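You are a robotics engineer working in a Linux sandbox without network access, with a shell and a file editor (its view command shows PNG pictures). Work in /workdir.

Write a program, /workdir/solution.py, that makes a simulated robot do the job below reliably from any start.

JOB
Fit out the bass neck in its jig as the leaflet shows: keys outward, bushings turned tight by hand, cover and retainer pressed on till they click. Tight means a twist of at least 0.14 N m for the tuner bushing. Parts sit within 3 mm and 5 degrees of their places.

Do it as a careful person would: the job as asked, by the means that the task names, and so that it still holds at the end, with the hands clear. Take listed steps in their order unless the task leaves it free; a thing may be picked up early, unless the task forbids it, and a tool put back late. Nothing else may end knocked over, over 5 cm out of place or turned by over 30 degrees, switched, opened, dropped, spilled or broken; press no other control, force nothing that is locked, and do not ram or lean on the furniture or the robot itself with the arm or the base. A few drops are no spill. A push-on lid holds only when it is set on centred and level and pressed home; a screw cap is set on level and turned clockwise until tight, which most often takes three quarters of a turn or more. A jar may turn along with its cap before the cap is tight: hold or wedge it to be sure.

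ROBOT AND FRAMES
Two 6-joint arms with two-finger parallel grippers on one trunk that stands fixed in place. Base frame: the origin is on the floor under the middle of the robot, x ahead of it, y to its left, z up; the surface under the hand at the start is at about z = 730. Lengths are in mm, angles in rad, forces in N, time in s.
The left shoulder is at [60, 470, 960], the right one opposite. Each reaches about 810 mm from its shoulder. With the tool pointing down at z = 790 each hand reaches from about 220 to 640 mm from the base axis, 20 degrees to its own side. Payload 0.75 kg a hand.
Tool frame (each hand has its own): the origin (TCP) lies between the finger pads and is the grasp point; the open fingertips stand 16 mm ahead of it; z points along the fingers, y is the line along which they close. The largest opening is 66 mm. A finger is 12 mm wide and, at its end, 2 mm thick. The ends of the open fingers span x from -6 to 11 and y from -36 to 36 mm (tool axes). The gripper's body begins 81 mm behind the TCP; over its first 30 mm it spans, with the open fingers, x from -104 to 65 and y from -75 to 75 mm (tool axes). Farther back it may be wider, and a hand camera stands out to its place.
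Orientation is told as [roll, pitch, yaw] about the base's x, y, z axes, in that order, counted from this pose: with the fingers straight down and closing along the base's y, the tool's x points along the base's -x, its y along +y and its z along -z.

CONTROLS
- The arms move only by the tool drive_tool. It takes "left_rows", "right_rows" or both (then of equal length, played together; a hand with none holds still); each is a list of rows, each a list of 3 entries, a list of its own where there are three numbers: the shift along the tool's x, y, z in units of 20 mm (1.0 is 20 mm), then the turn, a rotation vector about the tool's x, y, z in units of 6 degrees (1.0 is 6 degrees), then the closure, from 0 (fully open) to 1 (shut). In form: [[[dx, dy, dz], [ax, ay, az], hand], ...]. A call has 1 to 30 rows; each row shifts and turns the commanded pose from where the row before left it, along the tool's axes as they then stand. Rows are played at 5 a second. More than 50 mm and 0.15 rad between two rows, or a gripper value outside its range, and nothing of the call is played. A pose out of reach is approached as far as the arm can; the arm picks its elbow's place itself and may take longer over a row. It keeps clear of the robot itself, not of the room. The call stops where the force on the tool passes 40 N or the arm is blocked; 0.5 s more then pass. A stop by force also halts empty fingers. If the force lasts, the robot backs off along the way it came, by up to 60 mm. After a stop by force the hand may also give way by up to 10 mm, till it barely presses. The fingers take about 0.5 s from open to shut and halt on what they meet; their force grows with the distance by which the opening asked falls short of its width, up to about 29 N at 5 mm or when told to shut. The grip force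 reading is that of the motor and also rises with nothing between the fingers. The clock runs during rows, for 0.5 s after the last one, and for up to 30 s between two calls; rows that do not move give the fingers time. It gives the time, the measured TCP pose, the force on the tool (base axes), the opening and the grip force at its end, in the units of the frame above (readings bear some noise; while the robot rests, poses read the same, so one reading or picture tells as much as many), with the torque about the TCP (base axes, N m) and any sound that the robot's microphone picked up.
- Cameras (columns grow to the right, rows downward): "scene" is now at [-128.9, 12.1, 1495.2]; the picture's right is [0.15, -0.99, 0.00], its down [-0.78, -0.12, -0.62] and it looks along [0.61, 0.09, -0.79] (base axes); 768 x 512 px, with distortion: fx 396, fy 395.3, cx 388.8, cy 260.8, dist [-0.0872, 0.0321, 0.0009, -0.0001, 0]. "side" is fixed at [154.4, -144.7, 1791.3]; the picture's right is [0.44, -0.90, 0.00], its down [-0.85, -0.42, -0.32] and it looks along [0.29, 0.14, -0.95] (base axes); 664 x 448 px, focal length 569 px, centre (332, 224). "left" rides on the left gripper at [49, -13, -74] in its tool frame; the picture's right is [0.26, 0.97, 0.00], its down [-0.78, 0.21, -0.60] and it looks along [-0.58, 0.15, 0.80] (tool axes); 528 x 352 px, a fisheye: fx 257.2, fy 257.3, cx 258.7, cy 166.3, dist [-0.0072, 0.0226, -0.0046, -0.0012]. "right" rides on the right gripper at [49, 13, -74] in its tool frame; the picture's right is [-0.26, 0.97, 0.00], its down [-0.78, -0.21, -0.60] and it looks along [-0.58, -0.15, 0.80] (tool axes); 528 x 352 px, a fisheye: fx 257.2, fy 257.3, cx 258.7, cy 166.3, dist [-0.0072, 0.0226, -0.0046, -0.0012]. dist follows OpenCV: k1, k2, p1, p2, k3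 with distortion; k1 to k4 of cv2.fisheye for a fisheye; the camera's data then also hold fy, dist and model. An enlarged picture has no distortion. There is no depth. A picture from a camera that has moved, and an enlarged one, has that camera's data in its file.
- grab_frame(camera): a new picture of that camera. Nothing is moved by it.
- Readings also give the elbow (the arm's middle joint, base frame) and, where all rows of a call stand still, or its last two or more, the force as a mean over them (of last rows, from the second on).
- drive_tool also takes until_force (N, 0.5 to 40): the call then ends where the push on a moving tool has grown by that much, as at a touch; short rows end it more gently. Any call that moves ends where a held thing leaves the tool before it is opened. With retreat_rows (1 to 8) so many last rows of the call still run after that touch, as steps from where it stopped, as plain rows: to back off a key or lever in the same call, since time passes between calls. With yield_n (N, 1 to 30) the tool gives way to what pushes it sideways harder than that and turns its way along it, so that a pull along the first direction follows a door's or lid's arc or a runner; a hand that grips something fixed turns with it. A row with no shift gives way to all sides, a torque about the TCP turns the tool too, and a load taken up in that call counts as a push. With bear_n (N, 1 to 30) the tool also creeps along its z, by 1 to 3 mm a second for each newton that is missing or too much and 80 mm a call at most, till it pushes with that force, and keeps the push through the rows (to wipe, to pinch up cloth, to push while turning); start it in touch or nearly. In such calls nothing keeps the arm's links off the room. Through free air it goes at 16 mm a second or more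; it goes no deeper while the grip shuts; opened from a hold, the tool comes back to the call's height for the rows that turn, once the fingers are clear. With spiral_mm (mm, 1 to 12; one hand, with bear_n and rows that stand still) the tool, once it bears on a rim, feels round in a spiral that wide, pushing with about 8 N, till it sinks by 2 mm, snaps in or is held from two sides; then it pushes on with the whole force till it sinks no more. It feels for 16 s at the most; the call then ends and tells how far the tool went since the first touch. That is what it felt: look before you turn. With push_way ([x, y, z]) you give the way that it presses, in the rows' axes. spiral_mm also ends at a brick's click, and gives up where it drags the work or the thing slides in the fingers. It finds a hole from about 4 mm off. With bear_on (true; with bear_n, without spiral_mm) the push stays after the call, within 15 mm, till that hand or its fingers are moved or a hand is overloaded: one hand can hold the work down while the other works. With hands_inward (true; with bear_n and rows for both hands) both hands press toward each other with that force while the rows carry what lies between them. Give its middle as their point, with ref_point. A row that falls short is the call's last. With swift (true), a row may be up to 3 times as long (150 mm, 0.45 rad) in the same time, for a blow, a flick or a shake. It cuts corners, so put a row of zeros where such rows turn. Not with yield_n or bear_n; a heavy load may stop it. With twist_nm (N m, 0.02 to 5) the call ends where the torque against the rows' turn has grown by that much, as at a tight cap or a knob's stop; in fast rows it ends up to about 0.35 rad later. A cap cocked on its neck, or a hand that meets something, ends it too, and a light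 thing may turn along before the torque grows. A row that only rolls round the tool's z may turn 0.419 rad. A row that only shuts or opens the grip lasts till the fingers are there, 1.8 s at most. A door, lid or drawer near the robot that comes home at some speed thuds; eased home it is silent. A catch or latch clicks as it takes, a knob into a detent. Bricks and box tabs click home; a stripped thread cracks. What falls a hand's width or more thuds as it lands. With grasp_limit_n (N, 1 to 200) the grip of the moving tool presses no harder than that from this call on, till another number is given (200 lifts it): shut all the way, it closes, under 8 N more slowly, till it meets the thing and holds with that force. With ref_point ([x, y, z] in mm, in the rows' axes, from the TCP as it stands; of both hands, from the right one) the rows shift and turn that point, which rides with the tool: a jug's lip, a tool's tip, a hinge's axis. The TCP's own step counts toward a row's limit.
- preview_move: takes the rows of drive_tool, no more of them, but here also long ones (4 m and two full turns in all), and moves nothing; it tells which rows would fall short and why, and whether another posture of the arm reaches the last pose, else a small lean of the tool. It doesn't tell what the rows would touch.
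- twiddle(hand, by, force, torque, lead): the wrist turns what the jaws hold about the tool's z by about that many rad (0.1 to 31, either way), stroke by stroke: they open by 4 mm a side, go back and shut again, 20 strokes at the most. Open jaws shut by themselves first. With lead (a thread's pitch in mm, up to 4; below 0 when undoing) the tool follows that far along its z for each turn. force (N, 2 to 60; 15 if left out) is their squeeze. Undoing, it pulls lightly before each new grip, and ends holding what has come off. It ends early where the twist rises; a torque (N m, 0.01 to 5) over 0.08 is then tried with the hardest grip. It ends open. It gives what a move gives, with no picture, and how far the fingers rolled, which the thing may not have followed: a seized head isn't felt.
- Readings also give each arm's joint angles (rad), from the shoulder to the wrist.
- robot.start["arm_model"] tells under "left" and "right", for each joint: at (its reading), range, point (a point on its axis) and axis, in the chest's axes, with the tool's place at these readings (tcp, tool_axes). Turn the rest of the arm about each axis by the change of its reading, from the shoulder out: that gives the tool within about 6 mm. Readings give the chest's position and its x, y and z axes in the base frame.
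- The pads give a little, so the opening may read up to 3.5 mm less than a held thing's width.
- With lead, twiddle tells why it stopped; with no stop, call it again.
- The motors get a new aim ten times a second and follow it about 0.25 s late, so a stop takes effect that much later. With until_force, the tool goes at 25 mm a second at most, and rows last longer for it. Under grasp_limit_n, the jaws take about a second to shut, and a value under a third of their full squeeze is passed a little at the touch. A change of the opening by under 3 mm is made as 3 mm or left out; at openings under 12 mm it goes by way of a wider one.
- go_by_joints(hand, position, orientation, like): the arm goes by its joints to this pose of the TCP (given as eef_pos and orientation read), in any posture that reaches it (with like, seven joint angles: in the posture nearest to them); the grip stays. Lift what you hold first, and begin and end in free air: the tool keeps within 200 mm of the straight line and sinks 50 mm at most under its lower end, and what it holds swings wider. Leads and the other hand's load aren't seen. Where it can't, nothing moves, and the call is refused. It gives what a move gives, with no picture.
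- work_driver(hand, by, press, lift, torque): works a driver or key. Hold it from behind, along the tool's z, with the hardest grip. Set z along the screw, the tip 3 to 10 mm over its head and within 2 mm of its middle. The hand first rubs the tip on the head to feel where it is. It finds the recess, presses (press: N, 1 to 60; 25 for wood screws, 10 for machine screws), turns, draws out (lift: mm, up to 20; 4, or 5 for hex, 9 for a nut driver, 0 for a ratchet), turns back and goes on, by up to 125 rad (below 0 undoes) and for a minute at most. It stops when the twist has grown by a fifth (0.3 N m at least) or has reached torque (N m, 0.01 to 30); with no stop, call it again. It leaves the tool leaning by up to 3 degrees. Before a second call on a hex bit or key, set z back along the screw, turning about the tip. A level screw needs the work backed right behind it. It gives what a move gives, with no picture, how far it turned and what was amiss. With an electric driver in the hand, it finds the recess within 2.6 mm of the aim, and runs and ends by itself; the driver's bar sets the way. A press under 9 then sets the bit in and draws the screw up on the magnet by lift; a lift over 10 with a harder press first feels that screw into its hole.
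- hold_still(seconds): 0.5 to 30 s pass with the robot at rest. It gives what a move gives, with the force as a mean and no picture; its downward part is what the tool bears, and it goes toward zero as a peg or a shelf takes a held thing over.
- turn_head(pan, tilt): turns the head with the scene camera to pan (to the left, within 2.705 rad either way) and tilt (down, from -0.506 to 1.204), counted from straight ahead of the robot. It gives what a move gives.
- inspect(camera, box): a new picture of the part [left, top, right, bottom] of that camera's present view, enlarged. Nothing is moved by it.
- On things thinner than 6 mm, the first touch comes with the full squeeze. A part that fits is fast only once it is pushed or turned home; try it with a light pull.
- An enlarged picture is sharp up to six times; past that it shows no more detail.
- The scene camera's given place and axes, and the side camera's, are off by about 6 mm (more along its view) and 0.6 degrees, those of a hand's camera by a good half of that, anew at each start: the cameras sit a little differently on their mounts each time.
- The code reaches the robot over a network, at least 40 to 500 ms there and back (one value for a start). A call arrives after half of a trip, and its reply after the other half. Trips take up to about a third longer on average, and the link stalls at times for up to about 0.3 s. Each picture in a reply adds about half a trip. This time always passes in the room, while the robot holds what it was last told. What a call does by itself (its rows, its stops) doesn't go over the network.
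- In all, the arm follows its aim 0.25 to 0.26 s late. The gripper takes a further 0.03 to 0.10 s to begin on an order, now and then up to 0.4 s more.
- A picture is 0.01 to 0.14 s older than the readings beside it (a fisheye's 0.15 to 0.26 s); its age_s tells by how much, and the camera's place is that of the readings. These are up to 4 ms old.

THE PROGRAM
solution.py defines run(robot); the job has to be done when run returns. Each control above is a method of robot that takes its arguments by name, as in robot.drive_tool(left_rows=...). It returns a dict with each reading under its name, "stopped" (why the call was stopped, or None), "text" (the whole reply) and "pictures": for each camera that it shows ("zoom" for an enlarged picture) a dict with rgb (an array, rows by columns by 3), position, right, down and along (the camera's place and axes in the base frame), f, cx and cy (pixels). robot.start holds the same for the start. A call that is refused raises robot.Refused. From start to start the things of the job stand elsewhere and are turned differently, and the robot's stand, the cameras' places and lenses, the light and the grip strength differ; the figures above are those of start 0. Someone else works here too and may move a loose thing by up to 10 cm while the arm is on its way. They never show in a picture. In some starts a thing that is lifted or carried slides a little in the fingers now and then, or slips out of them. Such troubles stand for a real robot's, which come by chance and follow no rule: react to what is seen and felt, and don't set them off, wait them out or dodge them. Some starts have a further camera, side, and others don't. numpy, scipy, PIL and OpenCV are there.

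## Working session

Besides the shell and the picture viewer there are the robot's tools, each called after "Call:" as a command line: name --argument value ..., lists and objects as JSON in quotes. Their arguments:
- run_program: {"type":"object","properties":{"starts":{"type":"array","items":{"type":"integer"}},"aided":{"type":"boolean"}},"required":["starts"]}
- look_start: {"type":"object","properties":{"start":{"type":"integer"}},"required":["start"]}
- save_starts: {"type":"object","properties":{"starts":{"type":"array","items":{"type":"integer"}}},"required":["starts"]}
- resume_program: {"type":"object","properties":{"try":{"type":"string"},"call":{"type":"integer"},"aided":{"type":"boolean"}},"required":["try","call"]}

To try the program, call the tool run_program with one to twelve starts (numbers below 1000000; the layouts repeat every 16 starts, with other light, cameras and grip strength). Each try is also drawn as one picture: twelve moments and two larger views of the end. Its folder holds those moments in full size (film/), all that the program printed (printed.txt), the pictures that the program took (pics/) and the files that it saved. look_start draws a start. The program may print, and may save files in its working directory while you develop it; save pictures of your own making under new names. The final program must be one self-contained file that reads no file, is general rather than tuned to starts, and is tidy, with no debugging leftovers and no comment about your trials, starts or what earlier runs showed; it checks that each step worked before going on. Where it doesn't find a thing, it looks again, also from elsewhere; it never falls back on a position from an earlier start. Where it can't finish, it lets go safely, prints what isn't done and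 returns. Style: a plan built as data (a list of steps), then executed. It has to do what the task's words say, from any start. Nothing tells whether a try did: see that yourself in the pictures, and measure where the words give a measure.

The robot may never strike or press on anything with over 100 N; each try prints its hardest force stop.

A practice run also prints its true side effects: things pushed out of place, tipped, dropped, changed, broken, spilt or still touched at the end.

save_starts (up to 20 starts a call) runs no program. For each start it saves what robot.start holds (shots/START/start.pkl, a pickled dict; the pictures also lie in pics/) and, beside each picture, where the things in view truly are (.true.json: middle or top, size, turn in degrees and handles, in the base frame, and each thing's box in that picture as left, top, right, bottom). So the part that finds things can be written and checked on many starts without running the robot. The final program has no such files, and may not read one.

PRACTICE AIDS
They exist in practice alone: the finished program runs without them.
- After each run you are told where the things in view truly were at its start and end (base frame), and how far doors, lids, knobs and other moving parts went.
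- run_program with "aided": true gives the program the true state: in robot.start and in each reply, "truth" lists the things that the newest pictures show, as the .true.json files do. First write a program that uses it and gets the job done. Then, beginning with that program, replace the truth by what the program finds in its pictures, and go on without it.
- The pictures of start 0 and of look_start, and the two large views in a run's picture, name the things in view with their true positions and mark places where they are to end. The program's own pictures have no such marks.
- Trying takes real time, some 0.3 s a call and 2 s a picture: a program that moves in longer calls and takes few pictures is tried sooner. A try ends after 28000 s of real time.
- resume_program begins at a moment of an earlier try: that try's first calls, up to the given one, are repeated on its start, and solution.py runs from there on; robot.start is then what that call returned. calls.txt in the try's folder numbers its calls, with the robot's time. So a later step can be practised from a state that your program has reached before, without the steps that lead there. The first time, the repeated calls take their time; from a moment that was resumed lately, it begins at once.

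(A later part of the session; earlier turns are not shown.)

```bash
cd /workdir; cat dev/sub.py dev/mk dev/harness.py dev/e19.py; cat src/n_run.py
```

```text
def _p(f): return '/workdir/'+(f if '.' in f else f'src/{f}.py')
def sub(f,a,b):
    f=_p(f); s=open(f).read(); assert s.count(a)==1,(f,a,s.count(a)); open(f,'w').write(s.replace(a,b))
def cut(f,a,b,new):
    """replace from marker a up to (not including) marker b (None = end)"""
    f=_p(f); s=open(f).read(); assert s.count(a)==1,(f,a,s.count(a)); i=s.index(a); j=len(s) if b is None else s.index(b,i+1); open(f,'w').write(s[:i]+new+s[j:])
#!/bin/bash
# mk EXPERIMENT.py : solution.py = sources + harness + experiment
cd /workdir; { for f in src/[a-y]_*.py dev/harness.py "$@"; do cat $f; echo; echo; done; } > solution.py; python -c "import ast;ast.parse(open('/workdir/solution.py').read())"
# ------------------------------------------------------------ dev harness
import pickle, os, sys, time, types
np.set_printoptions(precision=2,suppress=True,linewidth=200)
class Proxy:
    def __init__(s,robot): s.robot=robot; s.start=robot.start; s.Refused=robot.Refused; s.calls=0; s.truth=robot.start.get('truth'); s.t=robot.start['t']
    def __getattr__(s,name):
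        f=getattr(s.robot,name)
        def call(**k):
            r=f(**k); s.calls+=1; s.last=r; s.truth=r.get('truth') or s.truth; s.t=r.get('t',s.t)
            if name in('inspect','grab_frame'): p=next(iter(r['pictures'].values())); s.picture={**p,'rgb':cv2.imencode('.png',np.asarray(p['rgb']))[1]}
            for line in r['text'].split('\n'):
                if any(w in line.lower() for w in ('sound','click','thud','crack','heard')): print('   [%d] %s'%(s.calls,line[:200]))
            return r
        return call
class _P(pickle.Pickler):
    def persistent_id(s,o):
        if isinstance(o,Proxy): return ('robot',)
        if isinstance(o,Shape):
            for k,v in SHAPES.items():
                if v is o: return ('shape',k)
        if isinstance(o,(type,types.FunctionType)) and globals().get(o.__name__) is o and o.__module__==Shape.__module__: return ('g',o.__name__)
class _U(pickle.Unpickler):
    def persistent_load(s,p): return s.robot if p[0]=='robot' else SHAPES[p[1]] if p[0]=='shape' else globals()[p[1]]
def checkpoint(cell,name,**extra):
    rb=cell.robot
    with open(f'state_{name}.pkl','wb') as f: _P(f).dump((cell,extra,rb.calls,rb.start,rb.truth))
    print(f'-- checkpoint {name} call {rb.calls} t {rb.t}')
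def restore(robot,path):
    with open(path,'rb') as f:
        u=_U(f); u.robot=robot; cell,extra,robot.calls,robot.start,robot.truth=u.load()
    for a in cell.arms.values():
        if a.trim.ndim==2: a.trim=np.zeros(6); a.synced=True
        a.phase=getattr(a,'phase',0.); a.clicks=getattr(a,'clicks',0); a.oriented=getattr(a,'oriented',True)
    if not hasattr(cell,'leads'):
        cell.leads=[]; cell.kit_place=None; cell.neck=cell.things[[t.kind for t in cell.things].index('neck')]
        for t in cell.things: t.sure=True
    cell.grips_tried=getattr(cell,'grips_tried',[]); cell.threaded=getattr(cell,'threaded',None); cell.clicks_due=getattr(cell,'clicks_due',{}); cell.white=getattr(cell,'white',np.full(3,205.,np.float32))
    return cell,extra
def drive(robot,steps=None,state=None,attempts=5,skip=False):
    import traceback
    rb=Proxy(robot); f=restore(rb,'/workdir/runs/'+state)[0] if state else Fitter(rb); done=[]; worked={0,1} if state else set(); tries=collections.Counter()
    try:
        while True:
            todo=[k for k in (steps or range(len(PLAN))) if (len(f.parts(PLAN[k].kind,True))<PLAN[k].count if PLAN[k].kind else k not in worked)]
            if not todo: break
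            k=todo[0]
            if tries[k]==attempts:
                print(f'!! gave up at step {k} call {rb.calls}')
                if not skip or k<8: break
                steps=[j for j in steps if j!=k]; continue
            tries[k]+=1
            print(f'#### step {k} {PLAN[k][0]} call {rb.calls} t {rb.t}')
            if attempt(f,PLAN[k]): worked.add(k); checkpoint(f,str(k)); done.append(f'{k}:{rb.calls}')
        f.park_both()
    except Exception: print('!! '+traceback.format_exc()[-700:])
    print('== done',*done[-3:],'t',rb.t,'cpu %.0f'%time.process_time()); return f
_recover=Fitter.recover
def _rec(s,lost):
    print(f'!!   at call {s.robot.calls}'); _recover(s,lost); checkpoint(s,f'r{s.robot.calls}')
Fitter.recover=_rec
def dots(view,items,txt=None):
    im=view.rgb[...,::-1].copy()
    for shape,T,others in items:
        t=Trace(view,shape,T,others,most=1200)
        if not len(t.uv): continue
        for u,q in zip(t.uv,t.support()):
            cv2.circle(im,(int(u[0]*16),int(u[1]*16)),10,(255,255,0) if q>.4 else (0,0,255),-1,cv2.LINE_AA,4)
    if txt: cv2.putText(im,txt,(5,15),0,.5,(0,255,255))
    return im
def shot(cell,view,txt=''):
    items=[(t.shape,t.T,[(o.shape,o.T) for o in cell.things if o is not t]) for t in cell.things]
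    cv2.imwrite(f'ov_{cell.robot.calls:04d}.jpg',dots(view,items,f'{cell.robot.calls} {txt}'),[1,88])
def six(g): return '['+' '.join('%.2f'%v for v in g[:3])+' | '+' '.join('%.1f'%(v/DEG) for v in g[3:])+']'
def truth_list(rb,n):
    out=[]
    for t in (rb.truth['things'] if isinstance(rb.truth,dict) else rb.truth):
        c=np.array(t['centre'])-(n[0],n[1],740); z=t['foot_top_z'][0]-740; y=t['yaw']*DEG; k=t['name'].split()[-1]
        if k=='tuner': y+=np.pi/2; c=c-rz(y)@(21.3,-6.8,0)
        if k in('nut','neck'): y+=np.pi/2
        out.append((k,at(c[0],c[1],z,y),t))
    return out
def truth_setup(cell):
    rb=cell.robot; things=rb.truth['things'] if isinstance(rb.truth,dict) else rb.truth
    cell.n=n=[t['centre'] for t in things if 'neck' in t['name']][0][:2]
    for a in cell.arms.values(): a.stand(inv(at(n[0],n[1],740)))
    for k,T,t in truth_list(rb,n):
        if t['tilt']<3: cell.things.append(Thing(k,cell.belief,T,spread(1,.1,.1,.3 if k=='neck' else 3)))
def traced(cls,name,show):
    f=getattr(cls,name)
    def g(s,*a,**k):
        pre=show(s,None,True,*a,**k); r=f(s,*a,**k); show(s,(r,pre),False,*a,**k); return r
    setattr(cls,name,g)
_line=[]
def _measure(s,r,before,view,thing,*a,**k):
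    if before: return thing.T.copy()
    f,T0=r
    if f.span>120 or thing.kind not in('kit','neck'): _line.append(f'{thing.kind}:{f.score:.2f}/{f.span:.0f}'+('' if f.found else '!')+(' d'+six(gap(T0,thing.T)) if thing.kind!='kit' and length(gap(T0,thing.T)*[1,1,1,30,30,30])>.8 else ''))
    s._view=view
    if k.get('shape'): s._in=1; _look(s,None,False,view.arm); _line.clear()
def _look(s,r,before,arm,*a,**k):
    if before: _line.clear(); s._in=getattr(s,'_in',0)+1; return
    s._in-=1
    if not s._in:
        print(f'  [{s.robot.calls}] look {arm.hand[0]}',*_line); shot(s,s._view); v=s._view; del s._view
        pickle.dump(dict(T=v.T,blind=np.packbits(v.blind),pic=s.robot.picture,things=[(t.kind,t.T,t.sure,t.fitted) for t in s.things]),open(f'view_{s.robot.calls:04d}.pkl','wb'))
def _examine(s,r,before,kind,foot):
    if before: return time.process_time(),s.robot.calls,list(s.things)
    new=[t for t in s.things if t not in r[1][2]]
    print(f'[{s.robot.calls}] examine {kind}',foot.round(),'->',[(t.kind,t.T[:3,3].round(1),'up',t.T[2,:3].round(2),round(yaw_of(t.T)/DEG)) for t in new],_line[-1:],f'calls {s.robot.calls-r[1][1]} cpu {time.process_time()-r[1][0]:.1f}')
    if hasattr(s,'_view'): shot(s,s._view,'examined'); del s._view
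def _survey(s,r,before):
    if before: return time.process_time()
    print(f'[{s.robot.calls}] t={s.robot.t} survey cpu {time.process_time()-r[1]:.0f} neck',six(gap(np.eye(4),s.neck.T)))
    for k in LOOSE: print('    ',k,*[f'{l.worth:.0f}{"*" if l.thing else ""}@({l.foot[0]:.0f},{l.foot[1]:.0f},{l.foot[2]:.0f})' +(f't{np.degrees(np.arccos(np.clip(l.T[2,2],-1,1))):.0f}' if l.T[2,2]<.99 else '') for l in s.leads if l.kind==k])
def _settle(s,r,before,T,*a,**k):
    if before: return s.robot.calls
    print(f'  [{s.robot.calls}] settle {s.robot.calls-r[1]}x',gap(T,s.tool)[:3])
def _move(s,r,before,T,*a,**k):
    if not before: print(f'  [{s.robot.calls}] move',gap(T,s.tool)[:3],'F',s.force)
_jl=[]
def _follow(s,r,before,path,wrench=0.,*a,**k):
    if before: return s.q.copy(),s.trim.copy()
    if not _jl: _jl.append(open('joints.pkl','wb'))
    pickle.dump(dict(call=s.robot.calls,t=s.robot.t,hand=s.hand,q0=r[1][0],trim=r[1][1],path=np.array(path),wrench=wrench,load=s.load.copy(),q=s.q.copy(),aim=joints_for(s.hand,s.aim)[0],F=s.force,M=s.moment,w=s.width,held=s.held and s.held.kind,by=sys._getframe(2).f_code.co_name,stop=r[0]),_jl[0]); _jl[0].flush()
    if not before and (np.any(wrench) or a or 'width' in k or sys._getframe(2).f_code.co_name=='pick'): print(f'  [{s.robot.calls}] push',gap(s.place_of(path[-1]),s.tool)[:3],'F',s.force,'w',s.width,'Mz %.2f'%(-s.moment@tool_reading(s.reply,s.hand)[:3,2]),'STOP' if r[0] else '')
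def _grip(s,r,before,w,*a,**k):
    if not before: print(f'  [{s.robot.calls}] grip {w:.0f} ->',s.width,s.reply[s.hand+'_finger_force'])
def _plan(s,r,before,*a,**k):
    if before: return time.process_time()
    if r[0] is None: print('plan: none'); return
    c=r[0]; U=s.part.T@c.grip; V=c.goal@c.grip; tl=lambda U:round(angle_between(U[:3,2],-Z)/DEG*np.sign(-U[2,0]))
    print(f'[{s.cell.robot.calls}] t={s.cell.robot.t} plan {s.part.kind} {c.arm.hand} final={c.final} from',s.part.T[:3,3].round(),'to',c.goal[:3,3].round(),f'tilt {tl(U)} {tl(V)} st {[round(float(joints_for(c.arm.hand,inv(c.arm.base)@W)[1])) for W in (U,V)]} w={c.pinch.width} d={c.pinch.depth} poor={c.poor} cpu {time.process_time()-r[1]:.1f}')
def _span(s,r,before,*a):
    if not before: s.cell._spanner=s; print(f'  spanner {s.arm.hand} tilt {s.tilt/DEG:.0f} from {s.start/DEG:.0f} to {s.end/DEG:.0f} stretch',[round(float(joints_for(s.arm.hand,inv(s.arm.base)@s.tool(y))[1])) for y in (s.start,(s.start+s.end)/2,s.end)])
def _shove(s,r,before,part,least):
    if not before and r[0]: print(f'[{s.robot.calls}] shove',r[0])
for _c,_n,_f in ((Hands,'shove',_shove),(Spanner,'__init__',_span),(Cell,'measure',_measure),(Cell,'look',_look),(Cell,'bearings',_look),(Scout,'examine',_examine),(Scout,'survey',_survey),(Arm,'settle',_settle),(Arm,'move',_move),(Arm,'follow',_follow),(Arm,'grip',_grip),(Planner,'plan',_plan)): traced(_c,_n,_f)
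PLAN[0]=PLAN[0]._replace(action=Fitter.survey)
import builtins
_log=[]
def print(*a,**k):
    if not _log: _log.append(open('log.txt','w',buffering=1))
    builtins.print(*a,**k,file=_log[0])
    if str(a[0]).startswith(('==','!!','Could not','Not done','The neck')): builtins.print(*a,**k)
def run(robot): drive(robot,attempts=3)
# ------------------------------------------------------------------- the plan

# A step with a kind is done as long as so many parts of that kind are fitted; any other, once it has worked.
Step = collections.namedtuple("Step", "name action kind count", defaults=(None, 1))
FIVE = range(1, 6)
PLAN = [
    Step("find the jig, the neck and the parts", Fitter.survey),
    Step("clear the jig", Fitter.clear_jig),
    *(Step(f"set tuner {k} in its pocket, key outward", Fitter.fit_tuner, "tuner", k) for k in FIVE),
    Step("lay the neck over the posts", Fitter.fit_neck, "neck"),
    *(Step(f"put washer {k} on its post", Fitter.fit_washer, "washer", k) for k in FIVE),
    *(Step(f"turn bushing {k} tight", Fitter.fit_bushing, "bushing", k) for k in FIVE),
    Step("set the nut in its slot", Fitter.fit_nut, "nut"),
    Step("press the cover on", Fitter.fit_cover, "cover"),
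    Step("press the retainer on", Fitter.fit_retainer, "retainer"),
    Step("see that the small parts still sit", Fitter.check_all),
]
ATTEMPTS = 6


def attempt(fitter, step):
    """Whether a step works; if not, both hands let go."""
    fitter.allow_drift(0.3)
    try:
        step.action(fitter)
    except (Trouble, fitter.robot.Refused) as trouble:
        print(f"Could not {step.name}: {trouble}.")
        fitter.recover(getattr(trouble, "lost", None))
        return False
    return True


def run(robot):
    fitter, worked, tries = Fitter(robot), set(), collections.Counter()
    while True:
        undone = [step for step in PLAN if (len(fitter.parts(step.kind, True)) < step.count if step.kind else step not in worked)]
        if not undone or tries[undone[0]] == ATTEMPTS:
            break
        tries[undone[0]] += 1
        if attempt(fitter, undone[0]):
            worked.add(undone[0])
    with contextlib.suppress(Trouble, robot.Refused):
        fitter.park_both()
    print("Not done: " + "; ".join(step.name for step in undone) + "." if undone else "The neck is fitted out.")
```

```bash
cd /workdir; cat src/h_cell.py src/k_hands.py
```

```text
# ------------------------------------------------------------ the workplace

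PARKING = {"left": tool_at((300, 600, 950), 0.3), "right": tool_at((300, -640, 950), -0.3)}
LANDMARKS = {"left": np.array([JIG_X - 60, 270, 20]), "right": np.array([JIG_X, -270, 16])}
# Ways to cross the table: at least so high, and drawn in so far toward the shoulder.
DETOURS = ((-50, 0), (70, 0), (100, 0), (100, 70), (140, 0), (140, 70), (140, 140), (200, 0), (200, 70), (200, 140), (280, 0), (280, 100))
# The least share of its edges by which a thing is recognised.
FAINTEST = {"neck": 0.55, "tuner": 0.34, "washer": 0.4, "bushing": 0.4, "nut": 0.4, "cover": 0.4, "retainer": 0.3}
LEEWAY = 3.5
ASTRAY = spread(2.2, 1.5, 0.2, 0.4)
STANCES = ((130, 0, 0), (100, 30, 10), (80, -60, 0), (70, -30, 40), (70, 60, 35), (70, 90, -10), (80, -90, 20))


def fingers_at(width, sort=""):
    """Each finger's shape with its pose in the tool's frame."""
    return [(SHAPES[sort + "finger"], at(0, width / 2, 0)), (SHAPES[sort + "thumb"], at(0, -width / 2, 0))]


def hand_at(width):
    return fingers_at(width, "padded ") + [(SHAPES["palm"], np.eye(4))]


def backed(tool, height):
    """A tool's pose raised in the way that keeps a part midway between its fingers."""
    return shifted(tool, height * unit(Z - tool[:3, 1] * tool[2, 1]))


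def room_between(one, T, two, U, cap):
    """About how far apart two shapes are at these poses, if less than cap."""
    if length(apply(T, one.middle) - apply(U, two.middle)) > one.radius + two.radius + cap:
        return cap
    relative = inv(U) @ T
    cap = two.clearance(apply(relative, one.corners), cap).min()
    return one.clearance(apply(inv(relative), two.corners), cap).min()


class Thing:
    """Something whose pose the belief holds: in the kit's frame, or in that of the hand that has it."""

    def __init__(self, kind, belief, T, cov):
        self.kind, self.shape, self.belief = kind, SHAPES[kind], belief
        self.fitted = self.sure = False
        self.put(T, cov)

    def put(self, T, cov, holder=None):
        self.holder = holder
        self.belief.set(self, T, cov)

    @property
    def T(self):
        return self.holder.tool @ self.belief[self] if self.holder else self.belief[self]

    @property
    def centre(self):
        return apply(self.T, self.shape.middle)


class Cell:
    """The robot with what it knows of the kit."""

    def __init__(self, robot):
        self.robot, self.belief = robot, Belief()
        self.arms = {hand: Arm(robot, hand, self.belief) for hand in SIDE}
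        self.kit = Thing("kit", self.belief, np.eye(4), spread(0.03, 0.03, 0.01, 0.01))
        self.things, self.kit_place, self.grips_tried = [self.kit], None, []

    @property
    def clicks(self):
        """How many parts have been heard to click in, and not to pop out again."""
        return sum(arm.clicks for arm in self.arms.values())

    def parts(self, kind, fitted=False):
        return [thing for thing in self.things if thing.kind == kind and thing.fitted == fitted]

    def room(self, tool, width, own=None, carried=False, cap=25.0):
        """How near a hand comes to anything but its own part, which it may be carrying."""
        movers = hand_at(width) + ([(own.shape, self.belief[own])] if carried else [])
        for thing in self.things:
            if thing is not own:
                T = thing.T
                for shape, place in movers:
                    cap = room_between(shape, tool @ place, thing.shape, T, cap)
        return cap

    def leeway(self, tool, width, part):
        """The most room that the fingers can have on their way round a part, with the opening and the shift for it."""
        best, sideways = (-np.inf,), unit(np.cross(tool[:3, 1], Z))
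        for aside, more in itertools.product((0, 1.5, -1.5), (20, 15, 10, 7)):
            opening = min(OPENING, width + more)
            room = self.room(shifted(backed(tool, 4), aside * sideways), opening, part, cap=LEEWAY) - 0.4 * abs(aside)
            best = max(best, (room, opening, aside * sideways), key=lambda option: option[0])
            if room >= LEEWAY:
                break
        return best

    def clearance(self, points, own, cap):
        """How far each of these points, which lie close together, is from all but one thing, if less than cap."""
        return np.min([thing.shape.clearance(apply(inv(thing.T), points), cap) for thing in self.things
                       if thing is not own and length(thing.centre - points[0]) < thing.shape.radius + 70], 0)

    def roomy(self, places, part):
        """The poses of those level places that have room for a part."""
        probes = np.vstack([ring(circle(r, n=16), h) for r in (1.0, 12.0, 24.0) for h in (8.0, 25.0)])
        return [at(*place) for place in places if self.clearance(probes + place, part, 8.0).min() > 6]

    def travel(self, arm, T, step=45.0):
        """Take a hand to T by the lowest way that is clear, after the other has made room."""
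        for other in self.arms.values():
            if other is not arm and not other.parked:
                self.park(other)
        self.cross(arm, T, step)
        arm.parked = False

    def park(self, arm):
        if self.kit_place is not None:
            self.cross(arm, arm.base @ PARKING[arm.hand])
        arm.jump(arm.base @ PARKING[arm.hand])
        arm.parked = True

    def park_both(self):
        for arm in self.arms.values():
            if not arm.parked:
                self.park(arm)

    def allow_drift(self, size):
        """The mat and what is fitted may have crept by about so many millimetres."""
        for arm in self.arms.values():
            self.belief.fade((arm.hand, "base"), 1.0, about(np.zeros(3), arm.base, np.array([1, 1, 0.1, 0, 0, 0.1]) * size))
        for thing in self.things:
            if thing.fitted:
                self.belief.fade(thing, 1.0, spread(0.15, 0.1, 0.02, 0.03))

    def cross(self, arm, T, step=45.0):
        def room(tool):
            return self.room(tool, arm.width, arm.held, bool(arm.held))

        ends = [arm.tool, T]
        least = [room(end) - 1.0 for end in ends]
        rises = [next((h for h in range(0, 60, 8) if room(shifted(end, h * Z)) > 14), 60) for end in ends]
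        near = length(gap(*ends) * (1, 1, 0, 100, 100, 100)) < 8
        best = (-np.inf, None)
        for level, pull in DETOURS:
            first, last = [arm.raised(end, max(rise * (not near), level - end[2, 3])) for end, rise in zip(ends, rises)]
            inner = [arm.raised(arm.place_of(first + share * (last - first)), 0.0, pull) for share in (0.25, 0.75) if pull]
            corners, spare = [arm.q, first, *inner, last, arm.joints(T)], np.inf
            for tool in map(arm.place_of, arm.paced(corners, 20.0)):
                need = min([20.0] + [start + 0.15 * length(tool[:3, 3] - end[:3, 3]) for start, end in zip(least, ends)])
                spare = min(spare, room(tool) - need, elbow_room(arm.hand, inv(arm.base) @ tool) - 12)
                if spare < best[0] + 0.5:
                    break
            else:
                best = (spare, corners)
            if spare >= 0:
                break
        arm.follow(arm.paced(best[1], step))
        if not arm.synced:
            arm.jump(T)

    def easiest(self, arms, poses_for, fits):
        """The arm and pose that cost least, of those that pass a test; poses_for gives an arm's poses and costs."""
        options = []
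        for arm in arms:
            poses, costs = poses_for(arm)
            options += [(cost, arm, T) for T, cost in zip(poses, costs + arm.strain(poses) + arm.parked) if cost < np.inf]
        for _, arm, T in sorted(options, key=lambda option: option[0]):
            if fits(T):
                return arm, T
        raise Trouble("a place is out of reach")

    def vantage(self, target, distance=60.0, swing=0.0, tilt=-10.0, arms=None, lowest=0.0):
        """An arm and a clear pose from which its camera looks at a point, if possible swung and tilted so."""
        def poses_for(arm):
            grid = np.array(list(itertools.product(range(-90, 91, 15), range(-30, 56, 5), (0, 30, 70))))
            poses = [tool_at(target, arm.heading(target) + a * DEG, b * DEG) @ at(20 + 0.4 * (distance + c), 0, -distance - c)
                     for a, b, c in grid]
            return np.array(poses), (((grid - (swing, tilt, 0)) / (30, 15, 25)) ** 2).sum(1)

        return self.easiest(arms or self.arms.values(), poses_for,
                            lambda T: self.room(shifted(T, -lowest * Z), OPENING) > 18)

    def hand_view(self, arm, target, size):
        """A picture from a hand's camera: so many pixels round a target, enlarged, or with no size, all."""
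        if size is None:
            reply = self.robot.grab_frame(camera=arm.hand)
        else:
            whole = View(self.robot.start["pictures"][arm.hand])
            whole.T = arm.tool @ self.belief[arm.hand, "mount"]
            middle = np.clip(whole.project(target), size / 2, whole.size - size / 2)
            box = np.r_[middle - size / 2, middle + size / 2].round().astype(int)
            reply = self.robot.inspect(camera=arm.hand, box=box.tolist())
        return self.placed(View(next(iter(reply["pictures"].values()))), arm)

    def placed(self, view, arm):
        nominal = chain(arm.hand, arm.q)[0] @ mount(arm.hand)
        view.arm, view.turn = arm, pose(nominal[:3, :3].T @ view.T[:3, :3])
        self.aim_view(view)
        return view

    def aim_view(self, view):
        """Give a hand's picture its best known pose and blank out the fingers."""
        arm = view.arm
        view.T = arm.tool @ self.belief[arm.hand, "mount"] @ view.turn
        view.blind[:] = 0
        for shape, place in fingers_at(arm.width):
            for _, _, corners in shape.solids:
                view.blank(apply(arm.tool @ place, corners))

    def seen_slopes(self, view, thing):
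        """How the place at which a view shows a thing depends on the entries of the belief."""
        arm, point = view.arm, thing.T[:3, 3]
        slopes = {thing: both(thing.holder.tool[:3, :3]) if thing.holder else np.eye(6),
                  (arm.hand, "mount"): -carry(view.eye, point) @ both(arm.tool[:3, :3])}
        for mover, sign in ((arm, -1), (thing.holder, 1)):
            for key, slope in (mover.slopes(point) if mover else {}).items():
                slopes[key] = slopes.get(key, 0) + sign * slope
        return slopes

    def measure(self, view, thing, least, slide=None, shape=None, slider=None):
        """Look for a thing where it is expected, and learn from it. If it fits badly there, look as far off
        as it, or another entry of the belief, may have slid."""
        slopes, prior, slider = self.seen_slopes(view, thing), thing.T, slider or thing
        cov = self.belief.doubt(slopes) + spread(0.03, 0.03, 0.01, 0.01)
        others = [(other.shape, other.T) for other in self.things if other is not thing]
        fit = match(view, shape or thing.shape, prior, cov, others)
        if slide is not None and fit.score < 0.85 and (slider is thing or fit.span > 350):
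            wider = cov + slopes[slider] @ slide @ slopes[slider].T
            other = match(view, thing.shape, prior, wider, others)
            if other.score > (max(least, fit.score + 0.07) if slider is thing else max(0.72, fit.score + 0.12)):
                fit, cov = other, wider
                self.belief.fade(slider, 1.0, slide)
        fit.found = fit.score > least and fit.span > 120
        if fit.found:
            ray, error = np.r_[fit.T[:3, 3] - view.eye, 0, 0, 0], 0.15 / thing.shape.radius
            trust = np.linalg.inv(np.eye(6) + fit.information @ (np.outer(ray, ray) + np.diag([0, 0, 0, 9, 9, 1])) * error ** 2)
            drive = (fit.information + np.linalg.inv(3 * cov)) @ gap(prior, fit.T)
            self.belief.learn(slopes, trust @ fit.information, trust @ drive)
            self.aim_view(view)
        return fit

    def bearings(self, arm, target, size=220, but=None):
        """Take a picture toward a point and learn from the fixed things in it where the hand is."""
        view = self.hand_view(arm, target, size)
        doubt = ASTRAY
        for thing in self.things:
            near = thing.kind == "tuner" and thing.fitted and length((thing.T[:3, 3] - target)[:2]) < 20
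            if (near or thing.kind in ("kit", "neck")) and thing is not but:
                fit = self.measure(view, thing, 0.55, None if near else doubt, slider=(arm.hand, "local"))
                doubt = None if fit.score > 0.75 and fit.span > 350 else doubt
        return view

    def look(self, arm, target, part, slide=None, size=220):
        """Whether a picture toward a point shows the part."""
        view = self.bearings(arm, target, size, part)
        return self.measure(view, part, FAINTEST[part.kind], slide).found

    def face(self, target, *stance, arms=None):
        """Take a hand to a vantage on a point."""
        arm, T = self.vantage(target, *stance, arms=arms)
        arm.closure = 0.0
        self.travel(arm, T)
        return arm

    def visit(self, target, *stance, arms=None, size=220):
        return self.bearings(self.face(target, *stance, arms=arms), target, size)

    def measure_fingers(self, arm):
        """Learn from the open fingers how the camera sits on the hand."""
        shape = joined(fingers_at(arm.width))
        view = self.hand_view(arm, apply(arm.tool, (2, 0, 0)), 264)
        view.T, view.blind[:] = self.belief[arm.hand, "mount"] @ view.turn, 0
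        slopes = {(arm.hand, "mount"): -carry(view.eye, np.zeros(3))}
        cov = self.belief.doubt(slopes)
        fit = max((refine([view], shape, at(*shift), np.eye(4), cov, blurs=(8.0, 4.0, 2.0, 1.0))
                   for shift in itertools.product((-3.5, 0, 3.5), repeat=3)), key=lambda fit: fit.score)
        self.belief.learn(slopes, fit.information, (fit.information + np.linalg.inv(cov)) @ gap(np.eye(4), fit.T))

    def orient(self, arm):
        """Learn an arm's errors by looking at the jig and the neck from many sides."""
        scene = joined([(thing.shape, thing.T) for thing in self.things if thing.kind in ("kit", "neck")])
        target, found = LANDMARKS[arm.hand], []
        arm.start_over(inv(self.kit_place))
        arm.grip(OPENING)
        self.measure_fingers(arm)
        for stance in STANCES:
            self.face(target, *stance, arms=[arm])
            view = self.hand_view(arm, target, None if sum(found) < 2 else 340)
            found.append(self.measure(view, self.kit, 0.55, shape=scene).found)
            if found.count(False) > 2:
                raise Trouble(f"the {arm.hand} hand's camera does not make out the jig")
        arm.oriented = True
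# ------------------------------------------------------------------- handling

ON_THE_FLAT = spread(5, 0.1, 0.2, 10)
NECK_WEIGHT = 7.0


def pushing(force):
    return np.array([0, 0, -force, 0, 0, 0.0])


class Hands(Scout):
    """Picking up, setting down and seating."""

    def pick(self, part, job):
        """Take a part by a grip and lift it; False if it lies otherwise than planned for."""
        arm, expected, width, touch = job.arm, part.T, job.pinch.width, KINDS[part.kind].touch
        _, opening, aside = self.leeway(part.T @ job.grip, width, part)
        arm.closure = 1 - opening / OPENING
        self.grips_tried.append(part.T @ job.grip)
        over = apply(part.T, part.shape.corners)[:, 2].max() - apply(part.T @ job.grip, tip_corners(0))[:, 2].min() + 3
        self.travel(arm, backed(part.T @ job.grip, max(over + 4, 24)))
        bias = np.zeros(3)
        for attempt in range(4):
            if not self.look(arm, apply(part.T, job.pinch.point), part, ON_THE_FLAT):
                raise Trouble(f"a {part.kind} is not where it was seen", part)
            moved = gap(expected, part.T)
            if length(moved[:3]) > 6 or length(moved[3:]) > 10 * DEG:
                self.grips_tried.pop()
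                return False
            arm.settle(backed(shifted(part.T @ job.grip, aside), 10 if opening > width + 18 else max(over, 8)), 1.0, 3)
            if attempt == 0:
                self.look(arm, apply(part.T, job.pinch.point), part, ON_THE_FLAT)
            tool = shifted(part.T @ job.grip, aside)
            lands = self.clearance(apply(shifted(tool, -1.5 * Z), tip_corners(width + 2)), part, 1.0).min() < 0
            arm.follow(arm.line(shifted(tool, -Z - bias), 5), pushing(4 * lands))
            if lands and arm.tool[2, 3] > tool[2, 3] + 0.9 + abs(tool[2, 0]):
                arm.follow([arm.joints(shifted(tool, -Z - bias))] * 2, pushing(6.5))
            miss = gap(tool, arm.tool)[:3]
            closing = miss @ tool[:3, 1]
            if (abs(closing) < 2 + 0.4 * attempt and length((miss - closing * tool[:3, 1])[:2]) < 2
                    and abs(miss[2]) < (1.2 + abs(tool[2, 0]) if lands else 2.2 + 0.4 * attempt)):
                break
            if miss[2] < 3.5:
                bias = np.clip(bias + 0.7 * miss, -3, (3, 3, 0.5 if lands else 1.5))
            arm.move(backed(arm.tool, 14), 7)
        else:
            raise Trouble(f"the fingers do not get round the {part.kind}")
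        for force in (touch, touch + 5):
            arm.grip(0, min(force, 200))
            if arm.width < width + 0.8:
                break
        if abs(arm.width + 1.0 - width) > 2.5:
            raise Trouble(f"the fingers did not close on the {part.kind}", part)
        inside = inv(arm.tool) @ part.T
        inside[1, 3] -= apply(inside, job.pinch.point)[1]
        part.put(inside, about(apply(inside, job.pinch.point), inside, (1, 0.3, 0.7, 0.8, 4, 3)), arm)
        arm.held, arm.job, arm.taken_at = part, job, arm.tool
        arm.load = -pushing(NECK_WEIGHT * (part.kind == "neck"))
        arm.move(shifted(arm.tool, 22 * Z), 6)
        self.check_hold(arm)
        if touch < 200 and job.pinch.cost < POOR:
            arm.grip(0)
        return True

    def check_hold(self, arm, target=None, watcher=None, size=220):
        """See how the part sits in the fingers now."""
        part, inside = arm.held, self.belief[arm.held]
        pivot = apply(inside, arm.job.pinch.point)
        self.belief.fade(part, 1.0, about(pivot, inside, (0.15, 0.03, 0.1, 0.05, 0.5, 0.3)))
        slide = about(pivot, inside, (2.5, 0.3, 2, 1, 10, 6) if part.kind != "neck" else (3, 0.3, 2, 1.5, 3, 1))
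        if arm.width < arm.job.pinch.width - 4:
            raise Trouble(f"the {part.kind} has slipped from the fingers", part)
        if not self.look(watcher or arm, apply(arm.tool, pivot) if target is None else target, part, slide, size):
            raise Trouble(f"the {part.kind} is not in the fingers as it should be", part)

    def see(self, arm, part, slide=None):
        """Make out a part that has been let go: from where the hand is, or else from other sides."""
        if not self.look(arm, part.centre, part, slide):
            for swing, tilt in ((0, -10), (70, 10), (-70, 10)):
                if self.measure(self.visit(part.centre, 60, swing, tilt), part, FAINTEST[part.kind], slide).found:
                    return
            raise Trouble(f"the {part.kind} is not seen where it was put", part)

    def holding_at(self, arm, T, rise=0.0):
        """The tool's pose that has the held part at T, or so much above it."""
        return shifted(T, rise * Z) @ inv(self.belief[arm.held])

    def release(self, arm, T, cov):
        """Open the fingers and lift them off the part, which is then expected at T."""
        part = arm.held
        arm.load = np.zeros(6)
        arm.grip(arm.width + 9)
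        part.put(T, cov)
        arm.held = None
        arm.move(shifted(arm.tool, 28 * Z), 9)

    def free_rise(self, arm, T):
        """How near to T the fingertips let the held part come down."""
        return next((h for h in np.arange(0, 6, 0.5)
                     if self.room(self.holding_at(arm, T, h), arm.width, arm.held, cap=1.0) > 0), 6.0)

    def set_down(self, arm, T):
        """Stand the held part on a level place or a peg, and see how it comes to rest."""
        part = arm.held
        if any(np.allclose(T[:3, 3], peg[:3, 3], atol=0.1) for peg in WASHER_PEGS):
            self.seat(arm, T, PEG_TOP - PEG_Z, (2.2, 0.8), 2.5)
        else:
            self.travel(arm, self.holding_at(arm, T, 14))
            self.check_hold(arm)
            foot = apply(part.T, part.shape.corners)[:, 2].min() - apply(T, part.shape.corners)[:, 2].min()
            T = shifted(T, (part.T[2, 3] - T[2, 3] - foot) * Z)
            arm.move(self.holding_at(arm, T, self.free_rise(arm, T) - 0.7), 4)
        self.release(arm, shifted(T, (part.T[:3, 3] - T[:3, 3]) * (1, 1, 0)), spread(1.2, 0.1, 0.2, 3))
        if T[2, 2] < 0.995 or not self.look(arm, part.centre, part, ON_THE_FLAT):
            self.refind(part)

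    def bring(self, kind, goals):
        """Get a part into a hand that can take it to one of the goals, regrasping on the way."""
        for _ in range(10):
            part = self.find(kind)
            job = Planner(self, part).plan(goals)
            if self.shove(part, 0.3) if job is None or job.poor else kind == "cover" and self.shove(part, 1.0):
                continue
            if job is None:
                raise Trouble(f"no way is seen to carry the {kind}", part)
            if self.pick(part, job):
                if job.final:
                    return job.arm, part, job.goal
                self.set_down(job.arm, job.goal)
        raise Trouble(f"the {kind} could not be brought to its place")

    def let_go(self, arm):
        """Put back what a hand still holds, open it and lift it clear."""
        part, arm.trim = arm.held, np.zeros(6)
        if part and arm.width > arm.job.pinch.width - 4:
            with contextlib.suppress(Trouble):
                self.travel(arm, shifted(arm.taken_at, 20 * Z), 25)
                arm.move(shifted(arm.taken_at, 0.5 * Z), 4)
        if part:
            part.put(part.T, spread(3, 1, 3, 3))
        arm.held, arm.load = None, np.zeros(6)
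        arm.grip(max(arm.width, min(arm.width + 12, 40 + 26 * (part is self.neck))))
        arm.follow(arm.paced([arm.q, arm.raised(arm.tool, 40)], 10))

    def fingertip(self, point, part, stroke=0.0):
        """An arm and a pose with the tip of its shut fingers at a point, from which they can make a stroke."""
        def poses_for(arm):
            grid = np.array(list(itertools.product(range(-90, 91, 30), range(0, 46, 5))))
            poses = [tool_at(point, arm.heading(point) + a * DEG, b * DEG) @ at(-TIP[0] - 4.6 * (b > 0), 0, -TIP[2]) for a, b in grid]
            costs = ((grid / (90, 15)) ** 2).sum(1) + arm.strain(np.array([shifted(T, stroke) for T in poses]))
            return np.array(poses), costs

        return self.easiest(self.arms.values(), poses_for,
                            lambda T: min(self.room(shifted(T, share * stroke + Z), 0, part) for share in (0, 0.5, 1)) > 1.2)

    def shove(self, part, least):
        """Push a part that is hemmed in a little way into the open, lengthwise if it can be;
        False if there is no way that gains it at least so much room."""
        corners, foot, radius = apply(part.T, part.shape.corners), foot_of(part.shape, part.T), part.shape.radius
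        probes = np.vstack([ring(circle(radius + more), 5.0) for more in (5, 15)]) + foot

        def gain(way):
            free = min(self.clearance(corners + far * way + 2.5 * Z, part, 1.0).min() for far in (4, 10, 16, 22, 28)) > 0
            borne = self.clearance(ring(circle(radius), -4.0) + foot + 28 * way, part, 1.0).max() < 0
            return free * borne * np.mean(self.clearance(probes + 26 * way, part, 4.0) - self.clearance(probes, part, 4.0))

        for way in sorted(across(TURNS), key=lambda way: -gain(way) * np.ptp(corners @ way))[:6]:
            for height in np.arange(foot[2] + 2, corners[:, 2].max() - 2.5) if gain(way) > least else ():
                upper = corners[corners[:, 2] > height + 1]
                start = np.r_[upper.mean(0)[:2], height] - (radius + 9) * way
                stroke = (((upper - start) @ way).min() + 28) * way
                if self.clearance(np.vstack([ring(circle(7), 0.0) + start + share * stroke for share in (0, 0.5, 1)]), part, 2.0).min() > 0.7:
                    try:
                        arm, T = self.fingertip(start, part, stroke)
                    except Trouble:
                        break
                    arm.closure = 1.0
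                    self.travel(arm, shifted(T, 15 * Z))
                    self.bearings(arm, start)
                    arm.settle(T, 0.8, 3)
                    arm.move(shifted(T, stroke), 3)
                    arm.move(shifted(T, stroke - 5 * way + 30 * Z), 8)
                    self.refind(part)
                    return True
        return False

    def press(self, part, clicks):
        """Press on a part's top with shut fingers, harder and harder, till there have been so many clicks."""
        top = apply(part.T, part.shape.corners[:, 2].max() * Z)
        arm, T = self.fingertip(top, part)
        arm.closure = 1.0
        self.travel(arm, shifted(T, 20 * Z))
        self.bearings(arm, top)
        arm.settle(shifted(T, 5 * Z), 0.8, 4)
        arm.move(T, 3)
        for force in (6, 11, 16, 20, 24, 27, 30, 32):
            arm.follow([arm.joints(shifted(T, -Z))] * 2, pushing(force))
            if self.clicks >= clicks or length(arm.force) > 32:
                break
        arm.follow([arm.joints(T)] * 2)
        arm.move(shifted(T, 25 * Z), 8)
        return arm

    def seat(self, arm, goal, rim, sinks, force=4.0):
        """Put the held part into its hole. It meets the rim so high above the goal and is in once it has sunk
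        by the first of the sinks, or after a thorough search by the second."""
        part, mouth = arm.held, goal[:3, 3] + rim * Z
        self.travel(arm, self.holding_at(arm, goal, rim + 12))
        for attempt in range(4):
            self.check_hold(arm, mouth)
            arm.settle(self.holding_at(arm, goal, rim + 3.5), 0.8, 3, self.belief[part][:3, 3])
            self.check_hold(arm, mouth)
            arm.move(self.holding_at(arm, goal, rim - 1), 3)
            bias = np.zeros(3)
            for rounds in range(7):
                if mouth[2] - part.T[2, 3] > sinks[rounds > 2]:
                    return
                if part.T[2, 3] - mouth[2] > 6:
                    self.mishap = goal[:3, 3]
                    raise Trouble(f"something is in the way of the {part.kind}")
                search = (arm.stir, arm.wiggle)[rounds % 2]
                search(shifted(self.holding_at(arm, goal, rim - sinks[0] - 0.3), -bias), 1.6 + 0.25 * rounds, pushing(force))
                bias[:2] = np.clip(bias + 0.6 * (part.T[:3, 3] - mouth), -2, 2)[:2]
            arm.move(shifted(arm.tool, 12 * Z), 4)
        raise Trouble(f"the {part.kind} does not go in")
```

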